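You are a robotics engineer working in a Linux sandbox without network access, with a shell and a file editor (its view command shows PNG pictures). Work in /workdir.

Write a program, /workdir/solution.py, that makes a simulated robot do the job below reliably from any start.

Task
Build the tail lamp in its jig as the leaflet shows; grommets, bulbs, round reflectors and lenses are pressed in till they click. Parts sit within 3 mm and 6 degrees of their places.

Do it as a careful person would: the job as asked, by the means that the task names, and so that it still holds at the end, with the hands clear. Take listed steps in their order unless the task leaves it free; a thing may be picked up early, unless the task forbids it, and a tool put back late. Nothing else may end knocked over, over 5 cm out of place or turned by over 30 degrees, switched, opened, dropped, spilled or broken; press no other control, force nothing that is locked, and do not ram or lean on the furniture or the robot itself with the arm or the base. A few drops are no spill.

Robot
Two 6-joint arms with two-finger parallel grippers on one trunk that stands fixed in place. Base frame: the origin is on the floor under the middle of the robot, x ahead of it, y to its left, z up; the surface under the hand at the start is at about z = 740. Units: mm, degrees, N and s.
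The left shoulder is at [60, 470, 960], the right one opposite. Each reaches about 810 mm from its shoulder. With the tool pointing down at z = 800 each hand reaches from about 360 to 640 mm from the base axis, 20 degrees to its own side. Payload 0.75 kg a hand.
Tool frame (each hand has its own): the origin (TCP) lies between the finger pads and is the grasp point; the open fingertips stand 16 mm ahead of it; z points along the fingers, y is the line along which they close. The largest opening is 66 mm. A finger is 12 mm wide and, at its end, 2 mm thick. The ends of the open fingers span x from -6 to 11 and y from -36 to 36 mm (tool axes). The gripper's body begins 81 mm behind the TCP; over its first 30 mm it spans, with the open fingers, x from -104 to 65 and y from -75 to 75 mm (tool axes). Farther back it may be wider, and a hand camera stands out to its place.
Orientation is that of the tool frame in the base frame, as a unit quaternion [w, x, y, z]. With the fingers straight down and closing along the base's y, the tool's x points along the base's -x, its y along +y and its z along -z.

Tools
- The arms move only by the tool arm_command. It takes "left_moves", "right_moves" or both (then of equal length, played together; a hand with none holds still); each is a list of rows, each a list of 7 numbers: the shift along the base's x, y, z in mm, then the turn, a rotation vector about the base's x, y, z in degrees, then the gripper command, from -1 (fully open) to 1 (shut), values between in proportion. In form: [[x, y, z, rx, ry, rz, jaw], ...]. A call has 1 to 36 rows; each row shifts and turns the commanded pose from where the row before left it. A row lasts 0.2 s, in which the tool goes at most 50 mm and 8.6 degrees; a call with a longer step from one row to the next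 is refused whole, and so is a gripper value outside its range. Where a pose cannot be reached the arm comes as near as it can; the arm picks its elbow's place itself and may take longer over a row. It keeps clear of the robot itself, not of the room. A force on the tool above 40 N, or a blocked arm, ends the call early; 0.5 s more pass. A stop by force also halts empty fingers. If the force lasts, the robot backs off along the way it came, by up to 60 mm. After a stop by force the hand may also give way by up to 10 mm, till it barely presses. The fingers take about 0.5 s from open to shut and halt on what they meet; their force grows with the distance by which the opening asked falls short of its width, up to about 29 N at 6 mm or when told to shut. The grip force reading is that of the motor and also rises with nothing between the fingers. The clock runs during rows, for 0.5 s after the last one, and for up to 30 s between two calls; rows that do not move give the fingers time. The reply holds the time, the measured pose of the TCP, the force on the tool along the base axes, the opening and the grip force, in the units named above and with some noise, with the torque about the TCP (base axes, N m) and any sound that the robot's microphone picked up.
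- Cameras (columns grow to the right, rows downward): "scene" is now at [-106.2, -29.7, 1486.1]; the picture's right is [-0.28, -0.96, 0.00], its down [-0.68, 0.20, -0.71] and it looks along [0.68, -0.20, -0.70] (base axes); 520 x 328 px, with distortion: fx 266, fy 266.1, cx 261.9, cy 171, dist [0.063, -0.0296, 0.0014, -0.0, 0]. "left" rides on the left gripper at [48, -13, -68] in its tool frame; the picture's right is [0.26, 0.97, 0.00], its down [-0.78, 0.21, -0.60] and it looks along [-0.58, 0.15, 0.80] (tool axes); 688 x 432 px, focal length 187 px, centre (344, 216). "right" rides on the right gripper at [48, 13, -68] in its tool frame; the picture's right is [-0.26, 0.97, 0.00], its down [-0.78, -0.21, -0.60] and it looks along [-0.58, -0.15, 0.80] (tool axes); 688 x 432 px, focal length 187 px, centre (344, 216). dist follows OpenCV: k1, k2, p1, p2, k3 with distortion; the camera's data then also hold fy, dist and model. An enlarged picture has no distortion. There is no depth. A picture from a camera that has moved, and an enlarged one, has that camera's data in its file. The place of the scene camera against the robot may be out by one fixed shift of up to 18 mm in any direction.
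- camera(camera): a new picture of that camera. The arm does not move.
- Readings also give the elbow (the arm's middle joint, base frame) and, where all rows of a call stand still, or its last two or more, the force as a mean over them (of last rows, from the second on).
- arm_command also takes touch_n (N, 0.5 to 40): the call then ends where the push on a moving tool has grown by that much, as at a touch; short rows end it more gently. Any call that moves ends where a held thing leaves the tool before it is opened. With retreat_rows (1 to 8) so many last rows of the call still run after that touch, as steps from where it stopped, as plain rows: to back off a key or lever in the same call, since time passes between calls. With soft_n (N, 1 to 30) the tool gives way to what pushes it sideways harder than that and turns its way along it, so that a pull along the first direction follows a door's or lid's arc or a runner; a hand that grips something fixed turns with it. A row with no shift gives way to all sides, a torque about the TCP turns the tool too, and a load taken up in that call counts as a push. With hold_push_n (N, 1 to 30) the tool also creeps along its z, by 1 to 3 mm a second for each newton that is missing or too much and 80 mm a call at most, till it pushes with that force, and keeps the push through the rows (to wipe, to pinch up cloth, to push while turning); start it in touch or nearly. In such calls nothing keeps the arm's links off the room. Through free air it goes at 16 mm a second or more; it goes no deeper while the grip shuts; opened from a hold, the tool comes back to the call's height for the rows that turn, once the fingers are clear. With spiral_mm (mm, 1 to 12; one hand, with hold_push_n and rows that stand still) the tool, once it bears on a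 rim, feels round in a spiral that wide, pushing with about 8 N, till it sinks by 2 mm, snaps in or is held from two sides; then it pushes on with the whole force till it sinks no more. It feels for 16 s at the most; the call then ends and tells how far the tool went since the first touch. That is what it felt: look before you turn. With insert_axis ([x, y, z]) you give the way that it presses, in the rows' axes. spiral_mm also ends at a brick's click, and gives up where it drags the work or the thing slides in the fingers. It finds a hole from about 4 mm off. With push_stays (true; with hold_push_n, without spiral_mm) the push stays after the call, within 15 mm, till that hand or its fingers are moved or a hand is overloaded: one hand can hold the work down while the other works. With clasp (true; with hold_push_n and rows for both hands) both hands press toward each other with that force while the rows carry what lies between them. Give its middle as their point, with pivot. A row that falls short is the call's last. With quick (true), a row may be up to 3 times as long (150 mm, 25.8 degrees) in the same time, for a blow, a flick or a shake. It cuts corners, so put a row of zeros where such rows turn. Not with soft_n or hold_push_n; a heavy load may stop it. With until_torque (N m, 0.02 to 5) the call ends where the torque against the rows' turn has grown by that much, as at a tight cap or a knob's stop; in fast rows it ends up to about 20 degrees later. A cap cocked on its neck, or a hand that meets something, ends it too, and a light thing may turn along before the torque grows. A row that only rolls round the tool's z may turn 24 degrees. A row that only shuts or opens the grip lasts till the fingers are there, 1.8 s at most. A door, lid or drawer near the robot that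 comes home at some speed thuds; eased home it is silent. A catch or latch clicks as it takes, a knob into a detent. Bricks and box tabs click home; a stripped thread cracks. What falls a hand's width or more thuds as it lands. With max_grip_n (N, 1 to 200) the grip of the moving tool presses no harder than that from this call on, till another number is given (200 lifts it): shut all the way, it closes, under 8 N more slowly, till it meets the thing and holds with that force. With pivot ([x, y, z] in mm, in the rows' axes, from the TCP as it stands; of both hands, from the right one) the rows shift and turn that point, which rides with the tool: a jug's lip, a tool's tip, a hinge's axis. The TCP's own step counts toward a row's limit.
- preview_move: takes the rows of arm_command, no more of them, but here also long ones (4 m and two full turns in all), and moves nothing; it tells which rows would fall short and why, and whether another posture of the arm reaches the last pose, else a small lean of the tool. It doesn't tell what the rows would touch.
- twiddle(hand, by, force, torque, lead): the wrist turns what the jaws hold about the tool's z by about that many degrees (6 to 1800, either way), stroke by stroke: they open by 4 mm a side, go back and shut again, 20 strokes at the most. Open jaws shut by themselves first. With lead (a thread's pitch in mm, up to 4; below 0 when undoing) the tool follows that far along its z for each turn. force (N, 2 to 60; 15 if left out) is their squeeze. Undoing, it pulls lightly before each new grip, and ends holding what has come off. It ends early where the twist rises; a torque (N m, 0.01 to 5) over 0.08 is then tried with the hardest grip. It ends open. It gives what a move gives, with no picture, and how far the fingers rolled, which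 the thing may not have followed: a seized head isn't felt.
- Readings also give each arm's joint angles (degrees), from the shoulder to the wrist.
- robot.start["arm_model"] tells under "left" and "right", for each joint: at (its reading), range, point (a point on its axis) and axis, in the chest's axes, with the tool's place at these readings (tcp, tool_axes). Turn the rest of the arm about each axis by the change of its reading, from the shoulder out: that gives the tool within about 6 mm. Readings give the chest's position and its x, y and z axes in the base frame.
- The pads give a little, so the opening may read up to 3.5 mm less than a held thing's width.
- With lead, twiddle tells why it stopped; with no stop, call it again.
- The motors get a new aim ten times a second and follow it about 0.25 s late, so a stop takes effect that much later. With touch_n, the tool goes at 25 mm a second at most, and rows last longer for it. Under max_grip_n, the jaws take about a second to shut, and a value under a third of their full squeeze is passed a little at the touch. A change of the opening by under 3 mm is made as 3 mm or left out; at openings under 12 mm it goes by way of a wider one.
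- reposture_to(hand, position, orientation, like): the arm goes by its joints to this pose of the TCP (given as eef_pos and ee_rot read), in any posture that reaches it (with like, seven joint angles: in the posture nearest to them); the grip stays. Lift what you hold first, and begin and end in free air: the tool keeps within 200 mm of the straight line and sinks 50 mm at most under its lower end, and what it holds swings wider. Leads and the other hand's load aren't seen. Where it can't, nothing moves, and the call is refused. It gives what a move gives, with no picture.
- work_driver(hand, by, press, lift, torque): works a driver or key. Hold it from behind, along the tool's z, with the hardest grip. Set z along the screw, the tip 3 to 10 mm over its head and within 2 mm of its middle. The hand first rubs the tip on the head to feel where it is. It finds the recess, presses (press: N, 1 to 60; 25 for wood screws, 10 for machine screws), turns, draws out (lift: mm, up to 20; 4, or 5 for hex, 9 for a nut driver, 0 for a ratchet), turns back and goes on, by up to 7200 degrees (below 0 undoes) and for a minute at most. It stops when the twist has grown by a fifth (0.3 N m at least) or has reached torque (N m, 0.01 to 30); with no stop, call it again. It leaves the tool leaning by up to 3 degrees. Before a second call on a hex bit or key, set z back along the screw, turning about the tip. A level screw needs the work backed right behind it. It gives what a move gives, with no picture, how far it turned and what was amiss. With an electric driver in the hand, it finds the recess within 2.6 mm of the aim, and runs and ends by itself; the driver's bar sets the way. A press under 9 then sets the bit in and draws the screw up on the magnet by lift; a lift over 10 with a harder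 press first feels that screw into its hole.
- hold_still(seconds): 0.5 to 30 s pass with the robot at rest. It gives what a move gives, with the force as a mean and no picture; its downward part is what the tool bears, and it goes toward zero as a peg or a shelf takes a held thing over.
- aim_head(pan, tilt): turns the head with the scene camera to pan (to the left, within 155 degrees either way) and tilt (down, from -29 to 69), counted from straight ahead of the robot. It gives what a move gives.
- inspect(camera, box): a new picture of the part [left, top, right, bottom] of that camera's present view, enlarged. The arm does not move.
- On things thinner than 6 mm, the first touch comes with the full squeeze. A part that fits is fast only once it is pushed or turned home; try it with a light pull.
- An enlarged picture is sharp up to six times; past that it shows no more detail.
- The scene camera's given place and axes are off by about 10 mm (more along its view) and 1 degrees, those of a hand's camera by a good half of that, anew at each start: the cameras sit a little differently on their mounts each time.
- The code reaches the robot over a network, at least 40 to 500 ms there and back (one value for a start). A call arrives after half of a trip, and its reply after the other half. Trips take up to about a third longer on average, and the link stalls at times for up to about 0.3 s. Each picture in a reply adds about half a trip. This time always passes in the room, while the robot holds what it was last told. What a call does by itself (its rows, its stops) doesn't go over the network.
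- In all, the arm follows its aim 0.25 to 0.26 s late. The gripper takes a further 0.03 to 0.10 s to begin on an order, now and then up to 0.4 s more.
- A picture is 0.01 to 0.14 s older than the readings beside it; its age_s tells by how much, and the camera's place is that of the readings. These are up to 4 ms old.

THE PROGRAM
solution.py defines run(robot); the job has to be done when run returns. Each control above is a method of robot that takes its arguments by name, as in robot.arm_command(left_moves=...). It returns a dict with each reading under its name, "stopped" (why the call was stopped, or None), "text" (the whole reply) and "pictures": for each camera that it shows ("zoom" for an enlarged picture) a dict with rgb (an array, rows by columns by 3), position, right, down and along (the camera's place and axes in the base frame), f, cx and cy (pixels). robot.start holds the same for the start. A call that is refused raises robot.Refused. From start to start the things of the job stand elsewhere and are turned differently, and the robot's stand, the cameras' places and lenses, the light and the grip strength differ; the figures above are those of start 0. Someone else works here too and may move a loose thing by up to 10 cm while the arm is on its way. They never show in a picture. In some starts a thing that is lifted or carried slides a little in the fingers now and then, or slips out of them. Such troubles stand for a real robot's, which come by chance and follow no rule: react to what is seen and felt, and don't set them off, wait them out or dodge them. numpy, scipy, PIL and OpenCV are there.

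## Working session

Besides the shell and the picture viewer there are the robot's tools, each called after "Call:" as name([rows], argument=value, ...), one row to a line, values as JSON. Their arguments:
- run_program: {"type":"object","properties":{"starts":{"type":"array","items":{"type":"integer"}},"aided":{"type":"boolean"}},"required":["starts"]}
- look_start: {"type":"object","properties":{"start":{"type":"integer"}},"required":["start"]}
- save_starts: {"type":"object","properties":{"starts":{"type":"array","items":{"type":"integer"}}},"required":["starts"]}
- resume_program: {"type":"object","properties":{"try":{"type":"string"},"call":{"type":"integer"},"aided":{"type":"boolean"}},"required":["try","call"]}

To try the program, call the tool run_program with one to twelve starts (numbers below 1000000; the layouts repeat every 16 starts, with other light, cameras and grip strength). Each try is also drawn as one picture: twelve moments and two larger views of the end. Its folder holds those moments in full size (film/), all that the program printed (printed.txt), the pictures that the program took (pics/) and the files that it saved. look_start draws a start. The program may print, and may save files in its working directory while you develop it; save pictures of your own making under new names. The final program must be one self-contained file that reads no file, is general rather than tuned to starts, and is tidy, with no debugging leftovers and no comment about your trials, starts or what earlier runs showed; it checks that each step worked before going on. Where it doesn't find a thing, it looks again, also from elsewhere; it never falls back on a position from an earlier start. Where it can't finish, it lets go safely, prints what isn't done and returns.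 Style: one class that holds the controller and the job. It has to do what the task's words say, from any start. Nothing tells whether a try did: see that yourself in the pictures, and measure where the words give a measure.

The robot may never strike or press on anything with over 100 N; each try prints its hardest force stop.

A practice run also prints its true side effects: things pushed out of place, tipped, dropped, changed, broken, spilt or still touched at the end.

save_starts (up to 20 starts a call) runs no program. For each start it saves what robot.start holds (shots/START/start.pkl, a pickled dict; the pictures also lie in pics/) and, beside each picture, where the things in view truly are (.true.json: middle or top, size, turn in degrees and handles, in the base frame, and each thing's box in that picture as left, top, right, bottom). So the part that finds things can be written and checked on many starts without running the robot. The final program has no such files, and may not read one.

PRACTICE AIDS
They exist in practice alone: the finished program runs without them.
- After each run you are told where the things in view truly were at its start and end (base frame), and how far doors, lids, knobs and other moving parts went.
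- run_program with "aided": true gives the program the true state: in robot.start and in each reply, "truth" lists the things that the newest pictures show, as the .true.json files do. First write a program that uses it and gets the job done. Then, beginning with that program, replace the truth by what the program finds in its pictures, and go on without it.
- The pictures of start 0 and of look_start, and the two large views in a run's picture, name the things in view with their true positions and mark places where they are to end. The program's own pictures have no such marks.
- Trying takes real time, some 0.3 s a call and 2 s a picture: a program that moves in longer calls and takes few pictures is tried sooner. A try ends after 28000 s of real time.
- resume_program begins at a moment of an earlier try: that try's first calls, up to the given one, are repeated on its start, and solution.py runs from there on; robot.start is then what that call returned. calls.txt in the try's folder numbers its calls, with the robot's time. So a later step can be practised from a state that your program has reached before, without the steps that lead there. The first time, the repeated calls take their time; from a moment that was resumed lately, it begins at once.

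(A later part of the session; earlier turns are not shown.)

```bash
cd /workdir && wc -l src/*.py dev/*.py && ls runs | tail -20
```

```text
   143 src/a_geo.py
   217 src/b_shapes.py
   269 src/c_vis.py
   406 src/d_class.py
   117 src/e_move.py
   142 src/f_plan.py
   400 src/g_job.py
    31 dev/base.py
    13 dev/c1.py
    18 dev/c10.py
    20 dev/c2.py
    16 dev/c3.py
    25 dev/c4.py
    13 dev/c5.py
    16 dev/c6.py
    31 dev/c7.py
    29 dev/c8.py
    26 dev/c9.py
     9 dev/calls.py
    13 dev/e1.py
    24 dev/e2.py
    16 dev/e3.py
    22 dev/e4.py
    18 dev/e5.py
    13 dev/ed.py
    40 dev/fitlib.py
     2 dev/full.py
    95 dev/harness.py
    65 dev/kin.py
    12 dev/lg.py
    70 dev/lib.py
    22 dev/replay.py
     5 dev/t1.py
    40 dev/t10.py
     6 dev/t11.py
     6 dev/t12.py
    34 dev/t13.py
    12 dev/t14.py
    11 dev/t15.py
    13 dev/t16.py
    18 dev/t17.py
     7 dev/t18.py
    15 dev/t19.py
    14 dev/t2.py
    10 dev/t20.py
    14 dev/t21.py
    22 dev/t3.py
    17 dev/t4.py
    16 dev/t5.py
    20 dev/t6.py
     7 dev/t7.py
    14 dev/t8.py
    11 dev/t9.py
   192 dev/vis.py
    17 dev/x1.py
     7 dev/x2.py
    27 dev/x3.py
     4 dev/x4.py
    11 dev/x5.py
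    12 dev/x6.py
  2935 total
012_start0
013_start0
014_start0
014_start1
015_start2
016_start10
017_start10
018_start10
019_start10
020_start1
020_start14
021_start2
021_start7
021_start8
022_start8
023_start14
023_start2
023_start6
023_start7
023_start8
```

```bash
cd /workdir && cat src/g_job.py
```

```text
    # ------------------------------------------------------------ looking round

    def survey(self):
        """Takes the hands out of the way and finds everything on the bench."""
        for arm in self.arms.values():
            if not arm.parked:
                self.park(arm)
        if not self.head.aimed:
            self.reply = self.robot.aim_head(pan=0, tilt=52)
        tiles = [self.robot.inspect(camera='scene', box=[x, y, x + 104, y + 65])['pictures']['zoom']
                 for y in (106, 167) for x in (108, 200, 292, 384)]
        if not self.head.aimed:
            self.head.T, self.head.aimed = self.camera_pose(tiles[0]), True
        self.take_stock(make_view(self.head, *stitch(tiles)))

    def viewpoints(self, arm, target, azimuth, distance, stances):
        """Tool poses, with their costs, that have the hand's camera that far from a point and looking at it.

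        A stance is the tool's tilt with the slope at which the camera looks down.
        """
        relief, options = self.relief(), []
        for swing in (0, -30, 30, -60, 60, -100, 100, -140, 140):
            for tilt, slope in stances:
                heading = turn(z=azimuth + swing)
                eye = apply(pose(target) @ heading @ turn(y=slope), [-distance, 0, 0])
                T = pose(eye) @ heading @ turn(y=180 - tilt) @ pose(-arm.camera.T[:3, 3])
                while inverse(arm.hand, T)[2] < 42:
                    T[:2, 3] -= 10 * unit(T[:2, 3] - SHOULDER[arm.hand][:2])
                cost = (strain(arm.hand, T, self.wall) + self.crowding(relief, shift(z=-10) @ T[None], 66)[0]
                        + (swing / 70) ** 2 + slope / 50 + norm(apply(T, arm.camera.T[:3, 3]) - eye) / 60)
                options += [(cost, T)] * int(np.isfinite(cost))
        return options

    def view_from(self, arm, options, opening=66):
        if not options:
            raise Setback(f'the {arm.hand} hand finds no place to look from')
        self.travel(arm, min(options, key=lambda option: option[0])[1], opening)

    def orient(self, view, *but):
        """Places a hand's picture by the large things that it shows."""
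        eye = inv(self.world(view.camera))
        shown = [(len(outline(view, thing.model.shape, eye @ self.world(thing))[0]), thing)
                 for thing in self.known(*but) if thing.model.radius > 100 and thing.parent is not view.camera.parent]
        return [thing for count, thing in sorted(shown, key=lambda item: -item[0])[:2]
                if count > 100 and self.observe(view, thing)]

    def calibrate(self, arm):
        """Learns where the hand's camera sits by the fingers, and the arm's errors by the things on the bench."""
        landmark = self.housing if arm.hand == 'left' else self.trays[0]
        for thing, swing, tilt, opening in ((self.jig, 0, 15, 66), (landmark, 30, 0, 24), (self.jig, -35, 30, 66),
                                            (landmark, -30, 25, 66), (self.jig, 40, 10, 66)):
            target = self.middle(thing if thing.found else self.jig)
            azimuth = bearing(target - SHOULDER[arm.hand]) + swing
            self.view_from(arm, self.viewpoints(arm, target, azimuth, 230, [(tilt, 50), (0, 70)]), opening)
            if swing in (0, 30):
                fingers = kind(finger_shape(self.opening(arm))[:2])
                view = self.look(arm, apply(self.tool(arm), [4, 0, 0]), 25 + opening / 4)
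                fit = self.sighting(view, arm.tool, fingers, lambda _: [])
                if fit.score > 0.35:
                    self.fuse(arm.camera, arm.tool, fit.T, fit.information)
            self.orient(self.look(arm))

    def loose(self, name):
        return [part for part in self.known() if part.name == name and not part.seat]

    def seek(self, name):
        """Looks for a missing part with the head camera, then from above with the hands' cameras."""
        self.survey()
        spots = [np.array([x, y, BENCH]) for x in (370, 520, 670) for y in range(-550, 551, 220)]
        home = self.middle(self.trays[name in ('housing', 'reflector', 'red lens', 'amber lens')])
        for spot in sorted(spots, key=lambda point: norm(point - home)):
            if self.loose(name):
                return
            arm = self.arms['left' if spot[1] > 0 else 'right']
            self.view_from(arm, self.viewpoints(arm, spot, bearing(spot - SHOULDER[arm.hand]), 300, [(5, 75), (15, 60)]))
            self.orient(self.look(arm))
            view = self.look(arm, spot, 115)
            view.colours, view.scale = colour_maps(view.rgb), view.f / apply(inv(self.world(arm.camera)), spot)[2]
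            view.workplace = 1 - silhouette(view, [(finger_shape(66), inv(arm.camera.T))], 4)
            self.find(view, name)
        if not self.loose(name):
            self.mirages.clear()
            raise Setback(f'no {name} is to be seen')

    def examine(self, arm, part, azimuth):
        """Looks at a loose part from the side, if need be from two, and finds out just how it lies."""
        centre, options = self.middle(part), []
        for cost, T in self.viewpoints(arm, centre, azimuth, 165 + part.model.radius / 2, [(20, 42), (5, 50), (5, 65)]):
            eye = inv(T @ arm.camera.T)
            covered = hidden(apply(eye @ self.world(part), part.model.points[::7]),
                             [(thing.model.shape, eye @ self.world(thing)) for thing in self.known(part)])
            options.append((cost + 4 * covered.mean(), T))
        for _ in range(2):
            self.view_from(arm, options)
            view = self.look(arm, centre, part.model.radius + 25)
            self.orient(view, part)
            if part.model.radius > 40:
                if self.observe(view, part, 0.4, [6, 6, 1, 1, 1, 6]):
                    return
            else:
                view.colours = colour_maps(view.rgb)
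                self.unexplained(view, part)
                heart = apply(self.relative(arm.camera, part)[0], part.model.shape[0].centre)
                fit = self.recognise(view, part, project(view, heart))
                if fit.score > 0.35 and fit.merit > 0.3:
                    return self.adopt(view, part, fit)
            options = [(cost - norm(gap(T, self.tool(arm))) / 60, T) for cost, T in options]
        self.miss(part)

    def miss(self, thing):
        self.mirages.append((thing.name, self.middle(thing)))
        thing.found = False
        raise Setback(f'the {thing.name} is not where it was seen')

    # ------------------------------------------------------------ handling

    def holds(self, arm):
        return -5 < self.opening(arm) - HANDLING[arm.held.name].width < 3

    def reach_for(self, arm, thing, grasp, width):
        """Comes down on a thing till the open fingers stand round it."""

        def above(height):
            T = self.world(thing) @ grasp
            return pose(height * unit(UP - T[2, 1] * T[:3, 1])) @ T

        top = apply(self.world(thing), thing.model.points)[:, 2].max() - apply(above(0), PINCH)[2]
        self.travel(arm, above(top + 28), 66)
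        self.loosen(thing, [0.5, 0.5, 0, 0, 0, 0.5])
        if not self.observe(self.look(arm, self.middle(thing), thing.model.radius + 10), thing, 0.35, [6, 6, 0, 0, 0, 8]):
            self.miss(thing)
        arm.jaw = min(width + 9, 66)
        self.settle(arm, above(top + 9), 2, 3)
        if norm(self.settle(arm, above(0), 1.4, 4, weights=(0.7, 0.7, 1))) > 4:
            raise Setback(f'the fingers did not get round the {thing.name}')

    def take(self, arm, part, grasp):
        """Grips a part, checks by their opening that the fingers have it, and lifts it."""
        self.reach_for(arm, part, grasp, HANDLING[part.name].width)
        self.grip(arm, 0, 16 if part.name == 'grommet' else 200)
        arm.held, arm.origin = part, self.world(part)
        self.attach(part, arm.tool)
        if not self.holds(arm):
            raise Setback(f'the fingers did not close on the {part.name}')
        self.loosen(part, [0.7, 1.5, 0.5, 3, 2, 3], self.tool(arm) @ pose(PINCH))
        self.lift(arm)

    def lift(self, arm, height=30):
        self.glide(arm, shift(z=height) @ self.tool(arm), rest=0)

    def let_go(self, arm, parent=None, height=38):
        """Opens the fingers a little and draws them up and away."""
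        part, arm.held = arm.held, None
        self.ease(arm)
        self.attach(part, parent)
        self.loosen(part, [1, 1, 2, 4, 4, 3])
        self.grip(arm, max(HANDLING[part.name].width, self.opening(arm)) + 6)
        self.lift(arm, height)

    def sight(self, arm, seat=None):
        """Measures the held part and its seat, or else the things round it, in one picture."""
        part, pads = arm.held, self.tool(arm) @ pose(PINCH)
        if not self.holds(arm):
            raise Setback(f'the {part.name} has slipped out')
        aim = (self.middle(part) + self.world(seat or part)[:3, 3]) / 2
        view = self.look(arm, aim, part.model.radius + 22)
        self.loosen(part, [0.3, 0.1, 0.3, 0.5, 2, 0.5], pads)
        if not self.observe(view, part, 0.3, [4, 0.5, 4, 3, 12, 3], pads):
            raise Setback(f'the {part.name} has turned in the fingers')
        if seat:
            self.loosen(seat.parent, [0.3, 0.3, 0, 0, 0, 0.15])
            if not self.observe(view, seat.parent, 0.3, [4, 4, 0.5, 0, 0, 2]) and seat.parent is self.housing:
                raise Setback('the housing is not where it was seen')
            if part is self.housing:
                view = self.glance(self.middle(part))
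                self.observe(view, self.jig, 0.25)
                self.observe(view, part, 0.25)
        else:
            self.orient(view)

    def put_down(self, arm, places):
        """Sets the held part down gently at the best of these places."""
        part, (W, like) = arm.held, self.release_pose(arm, places)

        def over(height):
            return shift(z=height) @ W @ like @ inv(part.T)

        self.travel(arm, over(22))
        with suppress(Setback):
            self.sight(arm)
        self.settle(arm, over(3), 2, 2)
        self.push(arm, over(0), -2 * UP)
        self.let_go(arm)

    def slide_jig(self, plan):
        """Grips the jig, bears half of its weight and draws it over the bench, as hard as it takes."""
        arm, pull, done = plan.arm, 5, 0
        self.reach_for(arm, self.jig, plan.grasp, plan.width)
        self.grip(arm, 0)
        start = self.world(self.jig)
        grasp, way = inv(start) @ self.tool(arm), gap(start, plan.goal)
        length = norm(way * (1, 1, 0, 0, 0, 2))

        def place():
            heading = turn(z=bearing(self.tool(arm)[:, 1]) - bearing(grasp[:, 1]))
            return shift(*(self.pinch(arm) - apply(heading @ grasp, PINCH))[:2], BENCH) @ heading

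        for _ in range(40):
            if done > length - 4 or abs(self.opening(arm) - plan.width) > 5:
                break
            force = pull * start[:3, :3] @ way[:3] / length + 15 * UP
            if not self.push(arm, nudge(start, way * min(1, (done + 8) / length)) @ grasp, force):
                break
            before, done = done, gap(start, place()) @ (way * (1, 1, 0, 0, 0, 4)) / length
            pull = np.clip(pull + 2 - (done - before) / 4, 0, 24)
        self.assume(self.jig, place(), [6, 6, 0.2, 0.05, 0.05, 4])
        self.ease(arm)
        self.grip(arm, plan.width + 14)
        self.lift(arm, 80)
        if not self.observe(self.look(arm), self.jig) or done < length - 20:
            raise Setback('the jig did not slide to its place')

    # ------------------------------------------------------------ fitting

    def offset(self, part, seat):
        """The shift of a part from its seat, and the least turn that would bring it there."""
        S, W = self.world(seat), self.world(part)
        D = inv(S) @ W
        angle = norm(rotvec(likenesses(part.model) @ D), axis=1).min() if part.model.symmetry else lean(D)
        return W[:3, 3] - S[:3, 3], angle

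    def insert(self, arm, seat):
        """Feels the held part into its seat, trying round it where it meets the rim, and pushes it down."""
        part, how, (_, like) = arm.held, HANDLING[seat.name], self.release_pose(arm, [self.world(seat)])

        def over(height, aside=(0, 0)):
            return shift(*aside, height) @ self.world(seat) @ like @ inv(part.T)

        def height():
            return self.offset(part, seat)[0][2]

        self.travel(arm, over(how.entry + 22))
        self.sight(arm, seat)
        for attempt, aside in enumerate(SEEK):
            if attempt % 2 == 0:
                self.settle(arm, over(how.entry + 6), 2, 2, part.T[:3, 3])
                self.sight(arm, seat)
            self.settle(arm, over(how.entry + 3, aside), 1, 4, part.T[:3, 3])
            self.push(arm, over(how.entry - 1, aside), -3 * UP)
            for force in (5, 8):
                self.push(arm, over(height(), aside), -force * UP)
            if height() > how.entry - 2.2 and not self.clicked:
                continue
            aside = self.offset(part, seat)[0][:2] / 2
            for force in range(10, how.push + 1, 4):
                if self.clicked or not self.push(arm, over(height(), aside), -force * UP):
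                    break
            if self.clicked:
                return
            self.ease(arm)
            self.sight(arm, seat)
            if height() < how.entry - 2.2:
                return
        raise Setback(f'the {part.name} does not go in')

    def press(self, arm, part, seat):
        """Presses on a part's top with the fingertips, harder and harder till it clicks or is down."""
        how, heading = HANDLING[part.name], pose(R=self.tool(arm)[:3, :3])
        tip = np.array([4 - np.clip(30 * heading[2, 0], -5, 5), 0, 16])
        top = apply(self.world(part), part.model.height * UP)

        def over(z):
            return shift(*top[:2], z) @ heading @ pose(-tip)

        self.grip(arm, how.tips)
        self.settle(arm, over(top[2] + 5), 1.2, 4, tip)
        self.push(arm, over(top[2]), -4 * UP)
        for force in (10, 16, 22, 26, 30, 34) if how.clicks else (8, 12, 14):
            if self.clicked or not self.push(arm, over(apply(self.tool(arm), tip)[2]), -force * UP):
                break
        self.ease(arm)
        self.loosen(part, [0.7, 0.7, 3, 3, 3, 1])
        self.lift(arm, 25)

    def fit(self, arm, seat):
        """Puts the held part into its seat and makes sure that it is home."""
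        part, how, self.clicked = arm.held, HANDLING[seat.name], False
        self.insert(arm, seat)
        self.let_go(arm, seat.parent, 30)
        for presses in range(4):
            if how.clicks and self.clicked:
                break
            view = self.look(arm, self.middle(part), part.model.radius + 25)
            self.observe(view, seat.parent)
            self.assume(part, seat.T, [0.5, 0.5, 3, 1.5, 1.5, 1], seat.parent)
            seen = self.observe(view, part, 0.3, [3, 3, 4, 10, 10, 3])
            shifted, turned = self.offset(part, seat)
            proud = shifted[2] + part.model.radius * np.radians(lean(part.T))
            if seen and norm(shifted) < 2.4 and turned < 6 and proud < (1 if how.clicks else 3) and presses >= 2 * how.clicks:
                break
            if not seen or presses == 3 or not how.tips or shifted[2] > how.entry or norm(shifted[:2]) > 4:
                self.attach(part, None)
                raise Setback(f'the {part.name} is not home')
            self.press(arm, part, seat)
        part.seat, seat.part = seat, part
        if how.clicks:
            self.assume(part, seat.T, np.full(6, 0.3), seat.parent)

    # ------------------------------------------------------------ the job

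    def advance(self, seats):
        """Takes the handiest part for one of these seats and fits it, or puts it down for a better grasp."""
        name = seats[0].name
        if not self.loose(name):
            self.seek(name)
        plan = min((self.plan(part, seats) for part in self.loose(name)),
                   key=lambda option: (not self.on_lamp(option.part), option.cost))
        part, centre = plan.part, self.middle(plan.part)
        if np.isfinite(plan.cost):
            self.examine(plan.arm, part, bearing((self.world(part) @ plan.grasp)[:, 1]) - 90)
        else:
            hand = 'left' if centre[1] > 0 else 'right'
            self.examine(self.arms[hand], part, bearing(centre - SHOULDER[hand]))
        plan = self.plan(part, seats)
        if np.isinf(plan.cost):
            raise Setback(f'there is no way to bring the {name} to its seat')
        self.take(plan.arm, part, plan.grasp)
        if plan.stop is None:
            self.fit(plan.arm, plan.seat)
        else:
            self.put_down(plan.arm, [plan.stop])

    def clear_hands(self):
        """After a setback: sets down what a hand still holds and draws the hands up."""
        for arm in self.arms.values():
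            part = arm.held
            if part and self.holds(arm):
                with suppress(Setback):
                    self.lift(arm)
                    self.put_down(arm, [arm.origin] + self.resting_places(self.relief(part), part))
            with suppress(Setback):
                if arm.held:
                    self.let_go(arm)
                    part.found = False
                elif not arm.parked:
                    self.lift(arm)

    def persist(self, step, done, tries):
        """Repeats a step till it is done, with a fresh look after every setback; tells whether it got done."""
        look = False
        for _ in range(tries):
            if done():
                break
            try:
                if look:
                    self.survey()
                look = False
                step()
            except Setback as trouble:
                print(f'Trying again: {trouble}.')
                self.clear_hands()
                look = True
        return done()

    def prepare(self):
        """Finds the things, learns the arms' errors and brings the jig within easy reach."""
        if not self.jig.found:
            self.survey()
        if not self.jig.found:
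            raise Setback('the jig is not to be seen')
        for arm in self.arms.values():
            if not arm.calibrated:
                self.calibrate(arm)
                arm.calibrated = True
        self.map_bench()
        plan = self.plan_slide()
        if plan and np.isfinite(plan.cost):
            self.slide_jig(plan)
        self.ready = True

    def build(self):
        """Goes through the leaflet's steps in their order."""

        def open_seats():
            return [seat for seat in self.seats if seat.name == name and not seat.part]

        if self.persist(self.prepare, lambda: self.ready, 4):
            for name in dict.fromkeys(seat.name for seat in self.seats):
                if not self.persist(lambda: self.advance(open_seats()), lambda: not open_seats(), 8 + 3 * len(open_seats())):
                    break
        for arm in self.arms.values():
            with suppress(Setback):
                if not arm.parked:
                    self.park(arm)
        undone = [seat.name for seat in self.seats if not seat.part]
        print('Not fitted: ' + ', '.join(undone) if undone else 'The tail lamp is built.')


def run(robot):
    LampBuilder(robot).build()
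```

```bash
cd /workdir && cat src/a_geo.py src/b_shapes.py
```

```text
"""Builds the tail lamp in its jig.

Things are found by colour in the head camera's view and located by fitting their outlines. One Kalman filter
holds their poses together with the errors of the arms and cameras. A planner picks the hand, the grasp and any
regrasp; every grasp and every fit is checked by feel and by sight. Units are mm, degrees, N and s.
"""
from contextlib import suppress
from types import SimpleNamespace as Record

import cv2
import numpy as np
from numpy.linalg import inv, norm
from scipy.spatial.transform import Rotation

# ---------------------------------------------------------------- geometry


def rot(vector):
    return cv2.Rodrigues(np.radians(np.asarray(vector, float)))[0]


def rotvec(R):
    return Rotation.from_matrix(R[..., :3, :3]).as_rotvec(degrees=True)


def pose(position=(0, 0, 0), R=np.eye(3)):
    T = np.eye(4)
    T[:3, :3], T[:3, 3] = R, position
    return T


def shift(x=0, y=0, z=0):
    return pose((x, y, z))


def turn(x=0, y=0, z=0):
    return pose(R=rot((x, y, z)))


def unit(v):
    return v / np.maximum(norm(v, axis=-1, keepdims=True), 1e-9)


def apply(T, points):
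    return np.asarray(points, float) @ T[:3, :3].T + T[:3, 3]


def nudge(T, step):
    return T @ pose(step[:3], rot(step[3:]))


def gap(A, B):
    """The step that nudges pose A onto pose B."""
    D = inv(A) @ B
    return np.r_[D[:3, 3], rotvec(D)]


def adjoint(T):
    """Turns a small step in the axes of T into the same step in the outer axes."""
    A = np.zeros((6, 6))
    A[:3, :3] = A[3:, 3:] = T[:3, :3]
    A[:3, 3:] = np.radians(np.cross(T[:3, 3], T[:3, :3].T).T)
    return A


def lean(T):
    return np.degrees(np.arccos(np.clip(T[..., 2, 2], -1, 1)))


def bearing(v):
    return np.degrees(np.arctan2(v[..., 1], v[..., 0]))


# ---------------------------------------------------------------- the robot

HANDS = 'left', 'right'
SHOULDER = {'left': np.array([60, 470, 960.]), 'right': np.array([60, -470, 960.])}
MOUNT = {'left': pose([48, -13, -68], rot([-31.16, -23.92, 72.4])),
         'right': pose([48, 13, -68], rot([-25.7, -33.45, 100.85]))}
JOINT_AXES = 2, 1, 1, 2, 1, 2
LINKS = (0, 0, 0), (60, 0, 300), (0, 0, 300), (0, 0, 0), (0, 0, 0), (0, 0, 199.8)
STIFFNESS = np.array([0.75, 4.63, 3.96, 0.18, 0.65, 0.18])  # N m per degree
PINCH = np.array([4, 0, 12.])  # where the finger pads bear, in the tool frame
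HULL = np.array([(x, side * y, z) for x, y, z in ((-26, 75, -81), (28, 75, -81), (67, 25, -78), (-105, 22, -96))
                 for side in (-1, 1)] + [(0, 0, -200)])  # the corners of the hand, and the wrist
HULL_ROOM = np.array([15] * 8 + [65])
BENCH = 740
UP = np.array([0, 0, 1.])


def chain(hand, joints):
    """The tool pose, and the step of the tool (in its own axes) for one degree of each joint."""
    T, screws = pose(SHOULDER[hand]), []
    for axis, angle, link in zip(JOINT_AXES, joints, LINKS):
        screws.append(adjoint(T)[:, 3 + axis])
        T = T @ turn(*np.eye(3)[axis] * angle) @ pose(link)
    return T, adjoint(inv(T)) @ np.transpose(screws)


def forward(hand, joints):
    T = pose(SHOULDER[hand])
    for axis, angle, link in zip(JOINT_AXES, joints, LINKS):
        T = T @ turn(*np.eye(3)[axis] * angle) @ pose(link)
    return T


def inverse(hand, T):
    """Joint angles for one or many tool poses; out of reach the elbow comes out straight."""
    wrist = T[..., :3, 3] - LINKS[5][2] * T[..., :3, 2] - SHOULDER[hand]
    upper, fore, span = norm(LINKS[1]), LINKS[2][2], norm(wrist, axis=-1)
    crook = np.arctan2(LINKS[1][0], LINKS[1][2])
    waist = np.arctan2(wrist[..., 1], wrist[..., 0])
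    elbow = np.arccos(np.clip((span ** 2 - upper ** 2 - fore ** 2) / (2 * upper * fore), -1, 1)) + crook
    shoulder = (np.arccos(wrist[..., 2] / span) - crook
                - np.arccos(np.clip((span ** 2 + upper ** 2 - fore ** 2) / (2 * upper * span), -1, 1)))
    M = Rotation.from_euler('ZY', np.stack([waist, shoulder + elbow], -1)).inv().as_matrix() @ T[..., :3, :3]
    return np.degrees(np.stack([waist, shoulder, elbow, np.arctan2(M[..., 1, 2], M[..., 0, 2]),
                                np.arccos(M[..., 2, 2].clip(-1, 1)), np.arctan2(M[..., 2, 1], -M[..., 2, 0])], -1))


def strain(hand, T, wall):
    """How awkward tool poses are for an arm: about 0 when easy, infinite beyond its range, the trunk or the wall."""
    q = inverse(hand, T)
    room = np.concatenate([np.minimum(q - [-120, -60, 33, -125, 14, -165], [120, 65, 165, 125, 118, 165] - q),
                           leeway(T, wall)], -1)
    cost = (np.maximum(1 - room / [1, 5, 25, 80, 20, 30, 15, 25], 0) ** 2).sum(-1)
    return np.where((room > 0).all(-1), cost, np.inf)


def leeway(T, wall):
    """How much nearer the hand and wrist may come to the robot's trunk and to the wall on its right."""
    P = HULL @ np.swapaxes(T[..., :3, :3], -1, -2) + T[..., None, :3, 3]
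    trunk = (P[..., 0] + (P[..., 2] - 900).clip(0)).min(-1) - 183
    return np.stack([trunk, (P[..., 1] - HULL_ROOM).min(-1) - wall], -1)


def torques(hand, joints, force, point=PINCH):
    """Joint torques (N m) that put a force (base axes) on a point of the tool."""
    T, J = chain(hand, joints)
    f = np.asarray(force, float) @ T[:3, :3]
    return (np.degrees(f @ J[:3]) + np.cross(point, f) @ J[3:]) / 1000


# ---------------------------------------------------------------- shapes


def loft(colour, rings):
    """A solid skinned over rings of points."""
    V = np.asarray(rings, float)
    W = np.roll(V, -1, 1)
    quads = np.stack([V[:-1], W[:-1], W[1:], V[1:]], 2).reshape(-1, 4, 3)
    areas = np.cross(quads[:, 2] - quads[:, 0], quads[:, 3] - quads[:, 1]) / 2
    normals = unit(areas)
    face = np.arange(len(quads)).reshape(len(V) - 1, -1)
    first = 0 if np.allclose(V[0], V[-1]) else 1
    ends = np.concatenate([np.stack([V, W], 2)[first:-1].reshape(-1, 2, 3),
                           np.stack([V[:-1], V[1:]], 2).reshape(-1, 2, 3)])
    sides = np.concatenate([np.stack([face, np.roll(face, 1, 0)], 2)[first:].reshape(-1, 2),
                            np.stack([face, np.roll(face, 1, 1)], 2).reshape(-1, 2)])
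    centre = (V.min((0, 1)) + V.max((0, 1))) / 2
    return Record(colour=colour, points=V.reshape(-1, 3), quads=quads, areas=areas, normals=normals, ends=ends,
                  sides=sides, sharp=(normals[sides[:, 0]] * normals[sides[:, 1]]).sum(1) < 0.8,
                  centre=centre, radius=norm(V - centre, axis=2).max())


def lathe(colour, profile, x=0, y=0, facets=32):
    a = np.arange(facets) * 2 * np.pi / facets
    circle = np.c_[np.cos(a), np.sin(a), 0 * a] * (1 + 3.3 / facets ** 2)
    return loft(colour, [circle * r + (x, y, z) for r, z in profile])


def tube(colour, inner, outer, low, high, x=0, y=0):
    return lathe(colour, [(inner, low), (outer, low), (outer, high), (inner, high), (inner, low)], x, y, 24)


def plate(colour, outline, low, high):
    edge = np.asarray(outline, float)
    hub = edge * 0 + edge.mean(0)
    return loft(colour, [np.c_[ring, np.full(len(edge), z)]
                         for ring, z in ((hub, low), (edge, low), (edge, high), (hub, high))])


def block(colour, a, b, low, high, x=0, y=0):
    return plate(colour, [(x + a, y + b), (x - a, y + b), (x - a, y - b), (x + a, y - b)], low, high)


def rounded(colour, profile, x=0):
    """A solid of rounded rectangles, each given as half length, half width, corner radius and height."""
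    a = np.radians([k * 90 + t for k in range(4) for t in (0, 30, 60, 90)])
    sx, sy = np.repeat([1, -1, -1, 1], 4), np.repeat([1, 1, -1, -1], 4)
    return loft(colour, [np.c_[x + sx * (long - r) + r * np.cos(a), sy * (wide - r) + r * np.sin(a), np.full(16, z)]
                         for long, wide, r, z in profile])


def finger_shape(opening):
    rings = np.array([[(27, 24, -62), (-29, 24, -62), (-29, 7.7, -62), (27, 7.7, -62)],
                      [(18.04, 21.94, -30), (-17.4, 21.94, -30), (-17.4, 4.51, -30), (18.04, 4.51, -30)],
                      [(8.93, 1.66, 16), (-1.03, 1.66, 15.6), (-1.03, -0.07, 15.6), (8.93, -0.07, 16)],
                      [(4, 0.8, 15.8)] * 4]) + (0, opening / 2, 0)
    return [loft('dark', (rings[rows] * (1, side, 1))[:, ::side])
            for rows in (slice(1, 4), slice(0, 2)) for side in (1, -1)]


def jig_shape():
    pin = [(0, 10), (3.9, 10), (3.9, 26), (1.6, 32), (0, 32)]
    return ([block('brown', 137.5, 80.6, 2, 10, 0, -11), block('white', 118, 26.2, 10, 22, 0, 4),
             block('white', 50, 16.1, 10, 22, 0, -60)]
            + [tube('white', 8.5, 14, 10, 21.7, x, 48) for x in (-92, 0, 92)]
            + [lathe(None, pin, side * x, y, 12)
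               for side in (-1, 1) for x, y in ((46, 38.4), (128.4, 5), (93.9, -59.6))])


def housing_shape():
    solids = [plate('dark', [(124, 34), (-124, 34), (-124, -30), (-58, -82), (58, -82), (124, -30)], 0, 4)]
    ear = (7.7, 0.4), (14, 0.4), (14, 5.4), (13.5, 6), (8.7, 6), (7.7, 5), (7.7, 0.4)
    solids += [lathe('dark', ear, x, 48, 24) for x in (-92, 0, 92)]
    solids += [tube('dark', 3, 12, 4, 12.2, x, -58) for x in (-30, 30)]
    for x in (-92, -27, 27, 92):
        solids += [tube('dark', 0, 14, 4, 14, x), lathe(None, [(0, 14), (11, 14), (11, 21.2), (10.2, 22), (0, 22)], x),
                   block(None, 8.2, 2.7, 22, 22.01, x)]
    wall = (5.9, 5.7, 4), (0, 3, 4), (0, 3, 23), (3.3, 1, 23), (3.3, 1, 28), (4.3, 1, 30), (5.9, 5.7, 30), (5.9, 5.7, 4)
    return solids + [rounded('dark', [(half - inset, 28.05 - inset, r, z) for inset, r, z in wall], x)
                     for x, half in ((-92, 29.05), (0, 58.05), (92, 29.05))]


def lens_shape(colour, half):
    top = [(half - 2 + 2 * np.cos(a), 26 + 2 * np.cos(a), 2, 33.6 + 2.4 * np.sin(a)) for a in np.radians([0, 30, 60, 90])]
    return [rounded(colour, [(0, 0, 0, 0), (half, 28, 2, 0), *top, (0, 0, 0, 36)])]


def bulb_shape(colour):
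    glass = (0, 14), (8.9, 14), (10, 17.7), (10, 34.9), (8, 39.7), (6, 41), (3, 42), (0, 42)
    return [lathe(colour, glass), tube(None, 0, 8.9, 11.7, 14), block(None, 8, 2.1, 0, 11.7)]


def tray_shape():
    return [block('wood', 154.2, 139.6, 0, 9), block('white', 5.3, 60, 9, 9.1, -145.5)]


def bulb_tray_shape():
    solids = tray_shape()
    for y in (-108, -36, 36, 108):
        solids += [tube('wood', 0, 9.6, 9, 12.5, 104, y), tube('dark', 0, 10.8, 9, 21.2, 30, y),
                   block(None, 2.3, 8, 21.2, 21.21, 30, y)]
    for y in (-80, 0, 80):
        solids += [tube('dark', 8, 12, 9, 16, -39, y), tube('dark', 4.5, 8.7, 9, 23, -106.5, y)]
    return solids


def kind(shape, symmetry=1, rests=(0,)):
    """symmetry: the number of like turns about z, 0 for a round thing; rests: the tilts at which it lies still."""
    points = np.concatenate([solid.points for solid in shape])
    centre = (points.min(0) + points.max(0)) / 2
    return Record(shape=shape, colour=shape[0].colour, symmetry=symmetry, points=points, centre=centre,
                  height=points[:, 2].max(), radius=norm(points - centre, axis=1).max(), rests=np.array(rests))


KINDS = {
    'jig': kind(jig_shape()),
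    'bulb tray': kind(bulb_tray_shape()),
    'lens tray': kind(tray_shape() + [tube('dark', 3.5, 8, 9, 20, -112, y) for y in (15, 90.5)]),
    'housing': kind(housing_shape()),
    'grommet': kind([lathe('dark', [(4.45, 0), (6, 0), (7.6, 1.2), (7.6, 8), (11, 8), (11, 14.7), (9.8, 16),
                                    (5.25, 16), (4.45, 15.2), (4.45, 0)])], 0, (0, 65, 90, 180)),
    'collar': kind([lathe('brass', [(3, 0), (3.2, 0), (4.25, 1.1), (4.25, 14), (9, 14), (9, 16), (6.5, 16),
                                    (6.5, 23.2), (6, 24), (3, 24), (3, 0)])], 0, (0, 71, 107, 180)),
    'bowl': kind([lathe('chrome', [(11.4, 0), (14, 0), (14, 7), (18.85, 11), (20.9, 16), (21, 20), (21, 26), (19.4, 26),
                                   (19.4, 16.5), (17.5, 12), (11.4, 5.4), (11.4, 0)], facets=40)], 0, (0, 66, 180)),
    'white bulb': kind(bulb_shape('white'), 2, (0, 90)),
    'amber bulb': kind(bulb_shape('amber'), 2, (0, 90)),
    'reflector': kind([lathe('red', [(0, 8), (19, 8), (19, 17), (18, 18), (0, 18)], facets=40),
                       lathe('dark', [(0, 0), (1.7, 0), (2.9, 2.5), (2.9, 8), (0, 8)], facets=16)], 0, (0, 25, 90, 180)),
    'red lens': kind(lens_shape('red', 58), 2),
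    'amber lens': kind(lens_shape('amber', 29), 2),
}


# The steps of the leaflet after the housing: each part with its place in the housing's frame.
SEATS = ([('grommet', shift(x, 48, -1)) for x in (-92, 0, 92)]
         + [('collar', shift(x, 48, 1)) for x in (-92, 0, 92)]
         + [('bowl', shift(x, 0, 14)) for x in (-92, -27, 27, 92)]
         + [('white bulb', shift(x, 0, 11)) for x in (-27, 27)]
         + [('amber bulb', shift(x, 0, 11)) for x in (-92, 92)]
         + [('reflector', shift(x, -58, 4.2)) for x in (-30, 30)]
         + [('red lens', shift(0, 0, 23))]
         + [('amber lens', shift(x, 0, 23)) for x in (-92, 92)])
NEST = shift(0, 0, 22)  # the housing in the jig's frame
JIG_HOLDS = (-22, 4, 52), (22, 4, 52), (0, -60, 32)  # where its blocks can be gripped, and their widths
FIXTURES = 'jig', 'bulb tray', 'lens tray'


def attitudes(model):
    """The ways in which a thing may lie, in two lists: the usual and the rest."""
    if model.radius > 40:
        return [[turn(z=a) for a in range(0, 360 // model.symmetry, 10)]]
    spins = range(0, 180, 15) if model.symmetry else [0]
    tilts = (30, 60, 90) if model.symmetry else (25, 47, 68, 90, 108, 145)
    return [[turn(z=a) for a in spins] + [turn(x=180)] * (180 in model.rests),
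            [turn(z=a) @ turn(x=tilt) @ turn(z=spin) for tilt in tilts for a in range(0, 360, 20) for spin in spins[::4]]]


def likelihood(model, W):
    """A bonus for standing upright, and a penalty for a tilt at which the thing could not lie by itself."""
    return 0.05 * (lean(W) < 8) - 0.012 * np.clip(abs(lean(W) - model.rests).min() - 5, 0, 15)


def handling(width, low, entry=0, push=0, tips=0, clicks=False, stops=(0,)):
    """How a part is handled.

    width: its width between the fingers; low: the height down to which they reach; entry: how far above its place
    it meets the lead-in; push: the hardest push on it while it is gripped; tips: the opening at which the
    fingertips can press on its top; clicks: whether it snaps in; stops: the tilts at which it may be put down.
    """
    return Record(width=width, low=low, entry=entry, push=push, tips=tips, clicks=clicks, stops=stops)


HANDLING = {
    'jig': handling(52, 12.5),
    'housing': handling(56, 10, entry=10, push=10),
    'grommet': handling(22, 10, entry=7, push=8, tips=13, clicks=True),
    'collar': handling(13, 18.5, entry=14, push=14, tips=7, stops=(0, 71)),
    'bowl': handling(42, 18.5, entry=8, push=10, stops=(0, 66)),
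    'white bulb': handling(20, 26, entry=11, push=26, tips=4, clicks=True, stops=(0, 90)),
    'amber bulb': handling(20, 26, entry=11, push=26, tips=4, clicks=True, stops=(0, 90)),
    'reflector': handling(38, 10, entry=8, push=26, tips=13, clicks=True, stops=(25, 90)),
    'red lens': handling(56, 20, entry=7, push=26, tips=24, clicks=True),
    'amber lens': handling(56, 20, entry=7, push=26, tips=24, clicks=True),
}


def grasps(name):
    """Tool poses in a part's frame: round its axis, and tilted about the line on which the fingers close."""
    model, low, poses = KINDS[name], HANDLING[name].low, []
    for azimuth in range(0, 360, 180 if model.radius > 40 else 10):
        for tilt in np.arange(-180, 180, 7.5):
            ahead = abs(rot([0, tilt, 0])[2]) @ (5, 0, 4)  # how far the fingertips reach beyond the pads' middle
            height = (min(low + ahead, model.height - 1) if abs(tilt) < 70 else
                      min(low + 3, model.height - 2 - ahead) if abs(tilt) > 120 else low + 3)
            poses.append(shift(z=height) @ turn(z=azimuth) @ turn(y=180 - tilt) @ pose(-PINCH))
    return np.array(poses)


def likenesses(model):
    """The turns that leave a thing looking the same."""
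    return np.array([turn(z=a) for a in range(0, 360, 360 // (model.symmetry or 36))])


def hand_points(opening):
    """Points on the fingers, and on the gripper's body and cameras, in the tool frame."""
    fingers = []
    for z in (16, 13, 9, 4, -2, -10, -20, -30, -45, -62):
        left, right, inner, outer = (np.interp(z, [-62, -30, 16], edge) for edge in
                                     ((-29, -17.4, -1), (27, 18, 9), (7.7, 4.5, 0), (24, 22, 1.7)))
        fingers += [(x, side * (opening / 2 + y), z) for x in np.linspace(left, right, 3 if z > 0 else 5)
                    for y in (inner, outer) for side in (-1, 1)]
    body = [np.mgrid[-26:28:5j, -75:75:13j, -81:-80], np.mgrid[-105:-40:6j, -22:22:5j, -96:-95],
            np.mgrid[42:58:2j, -25:25:5j, -65:-64], np.mgrid[67:68, -25:25:5j, -78:-77]]
    return np.array(fingers), np.hstack([part.reshape(3, -1) for part in body]).T
```

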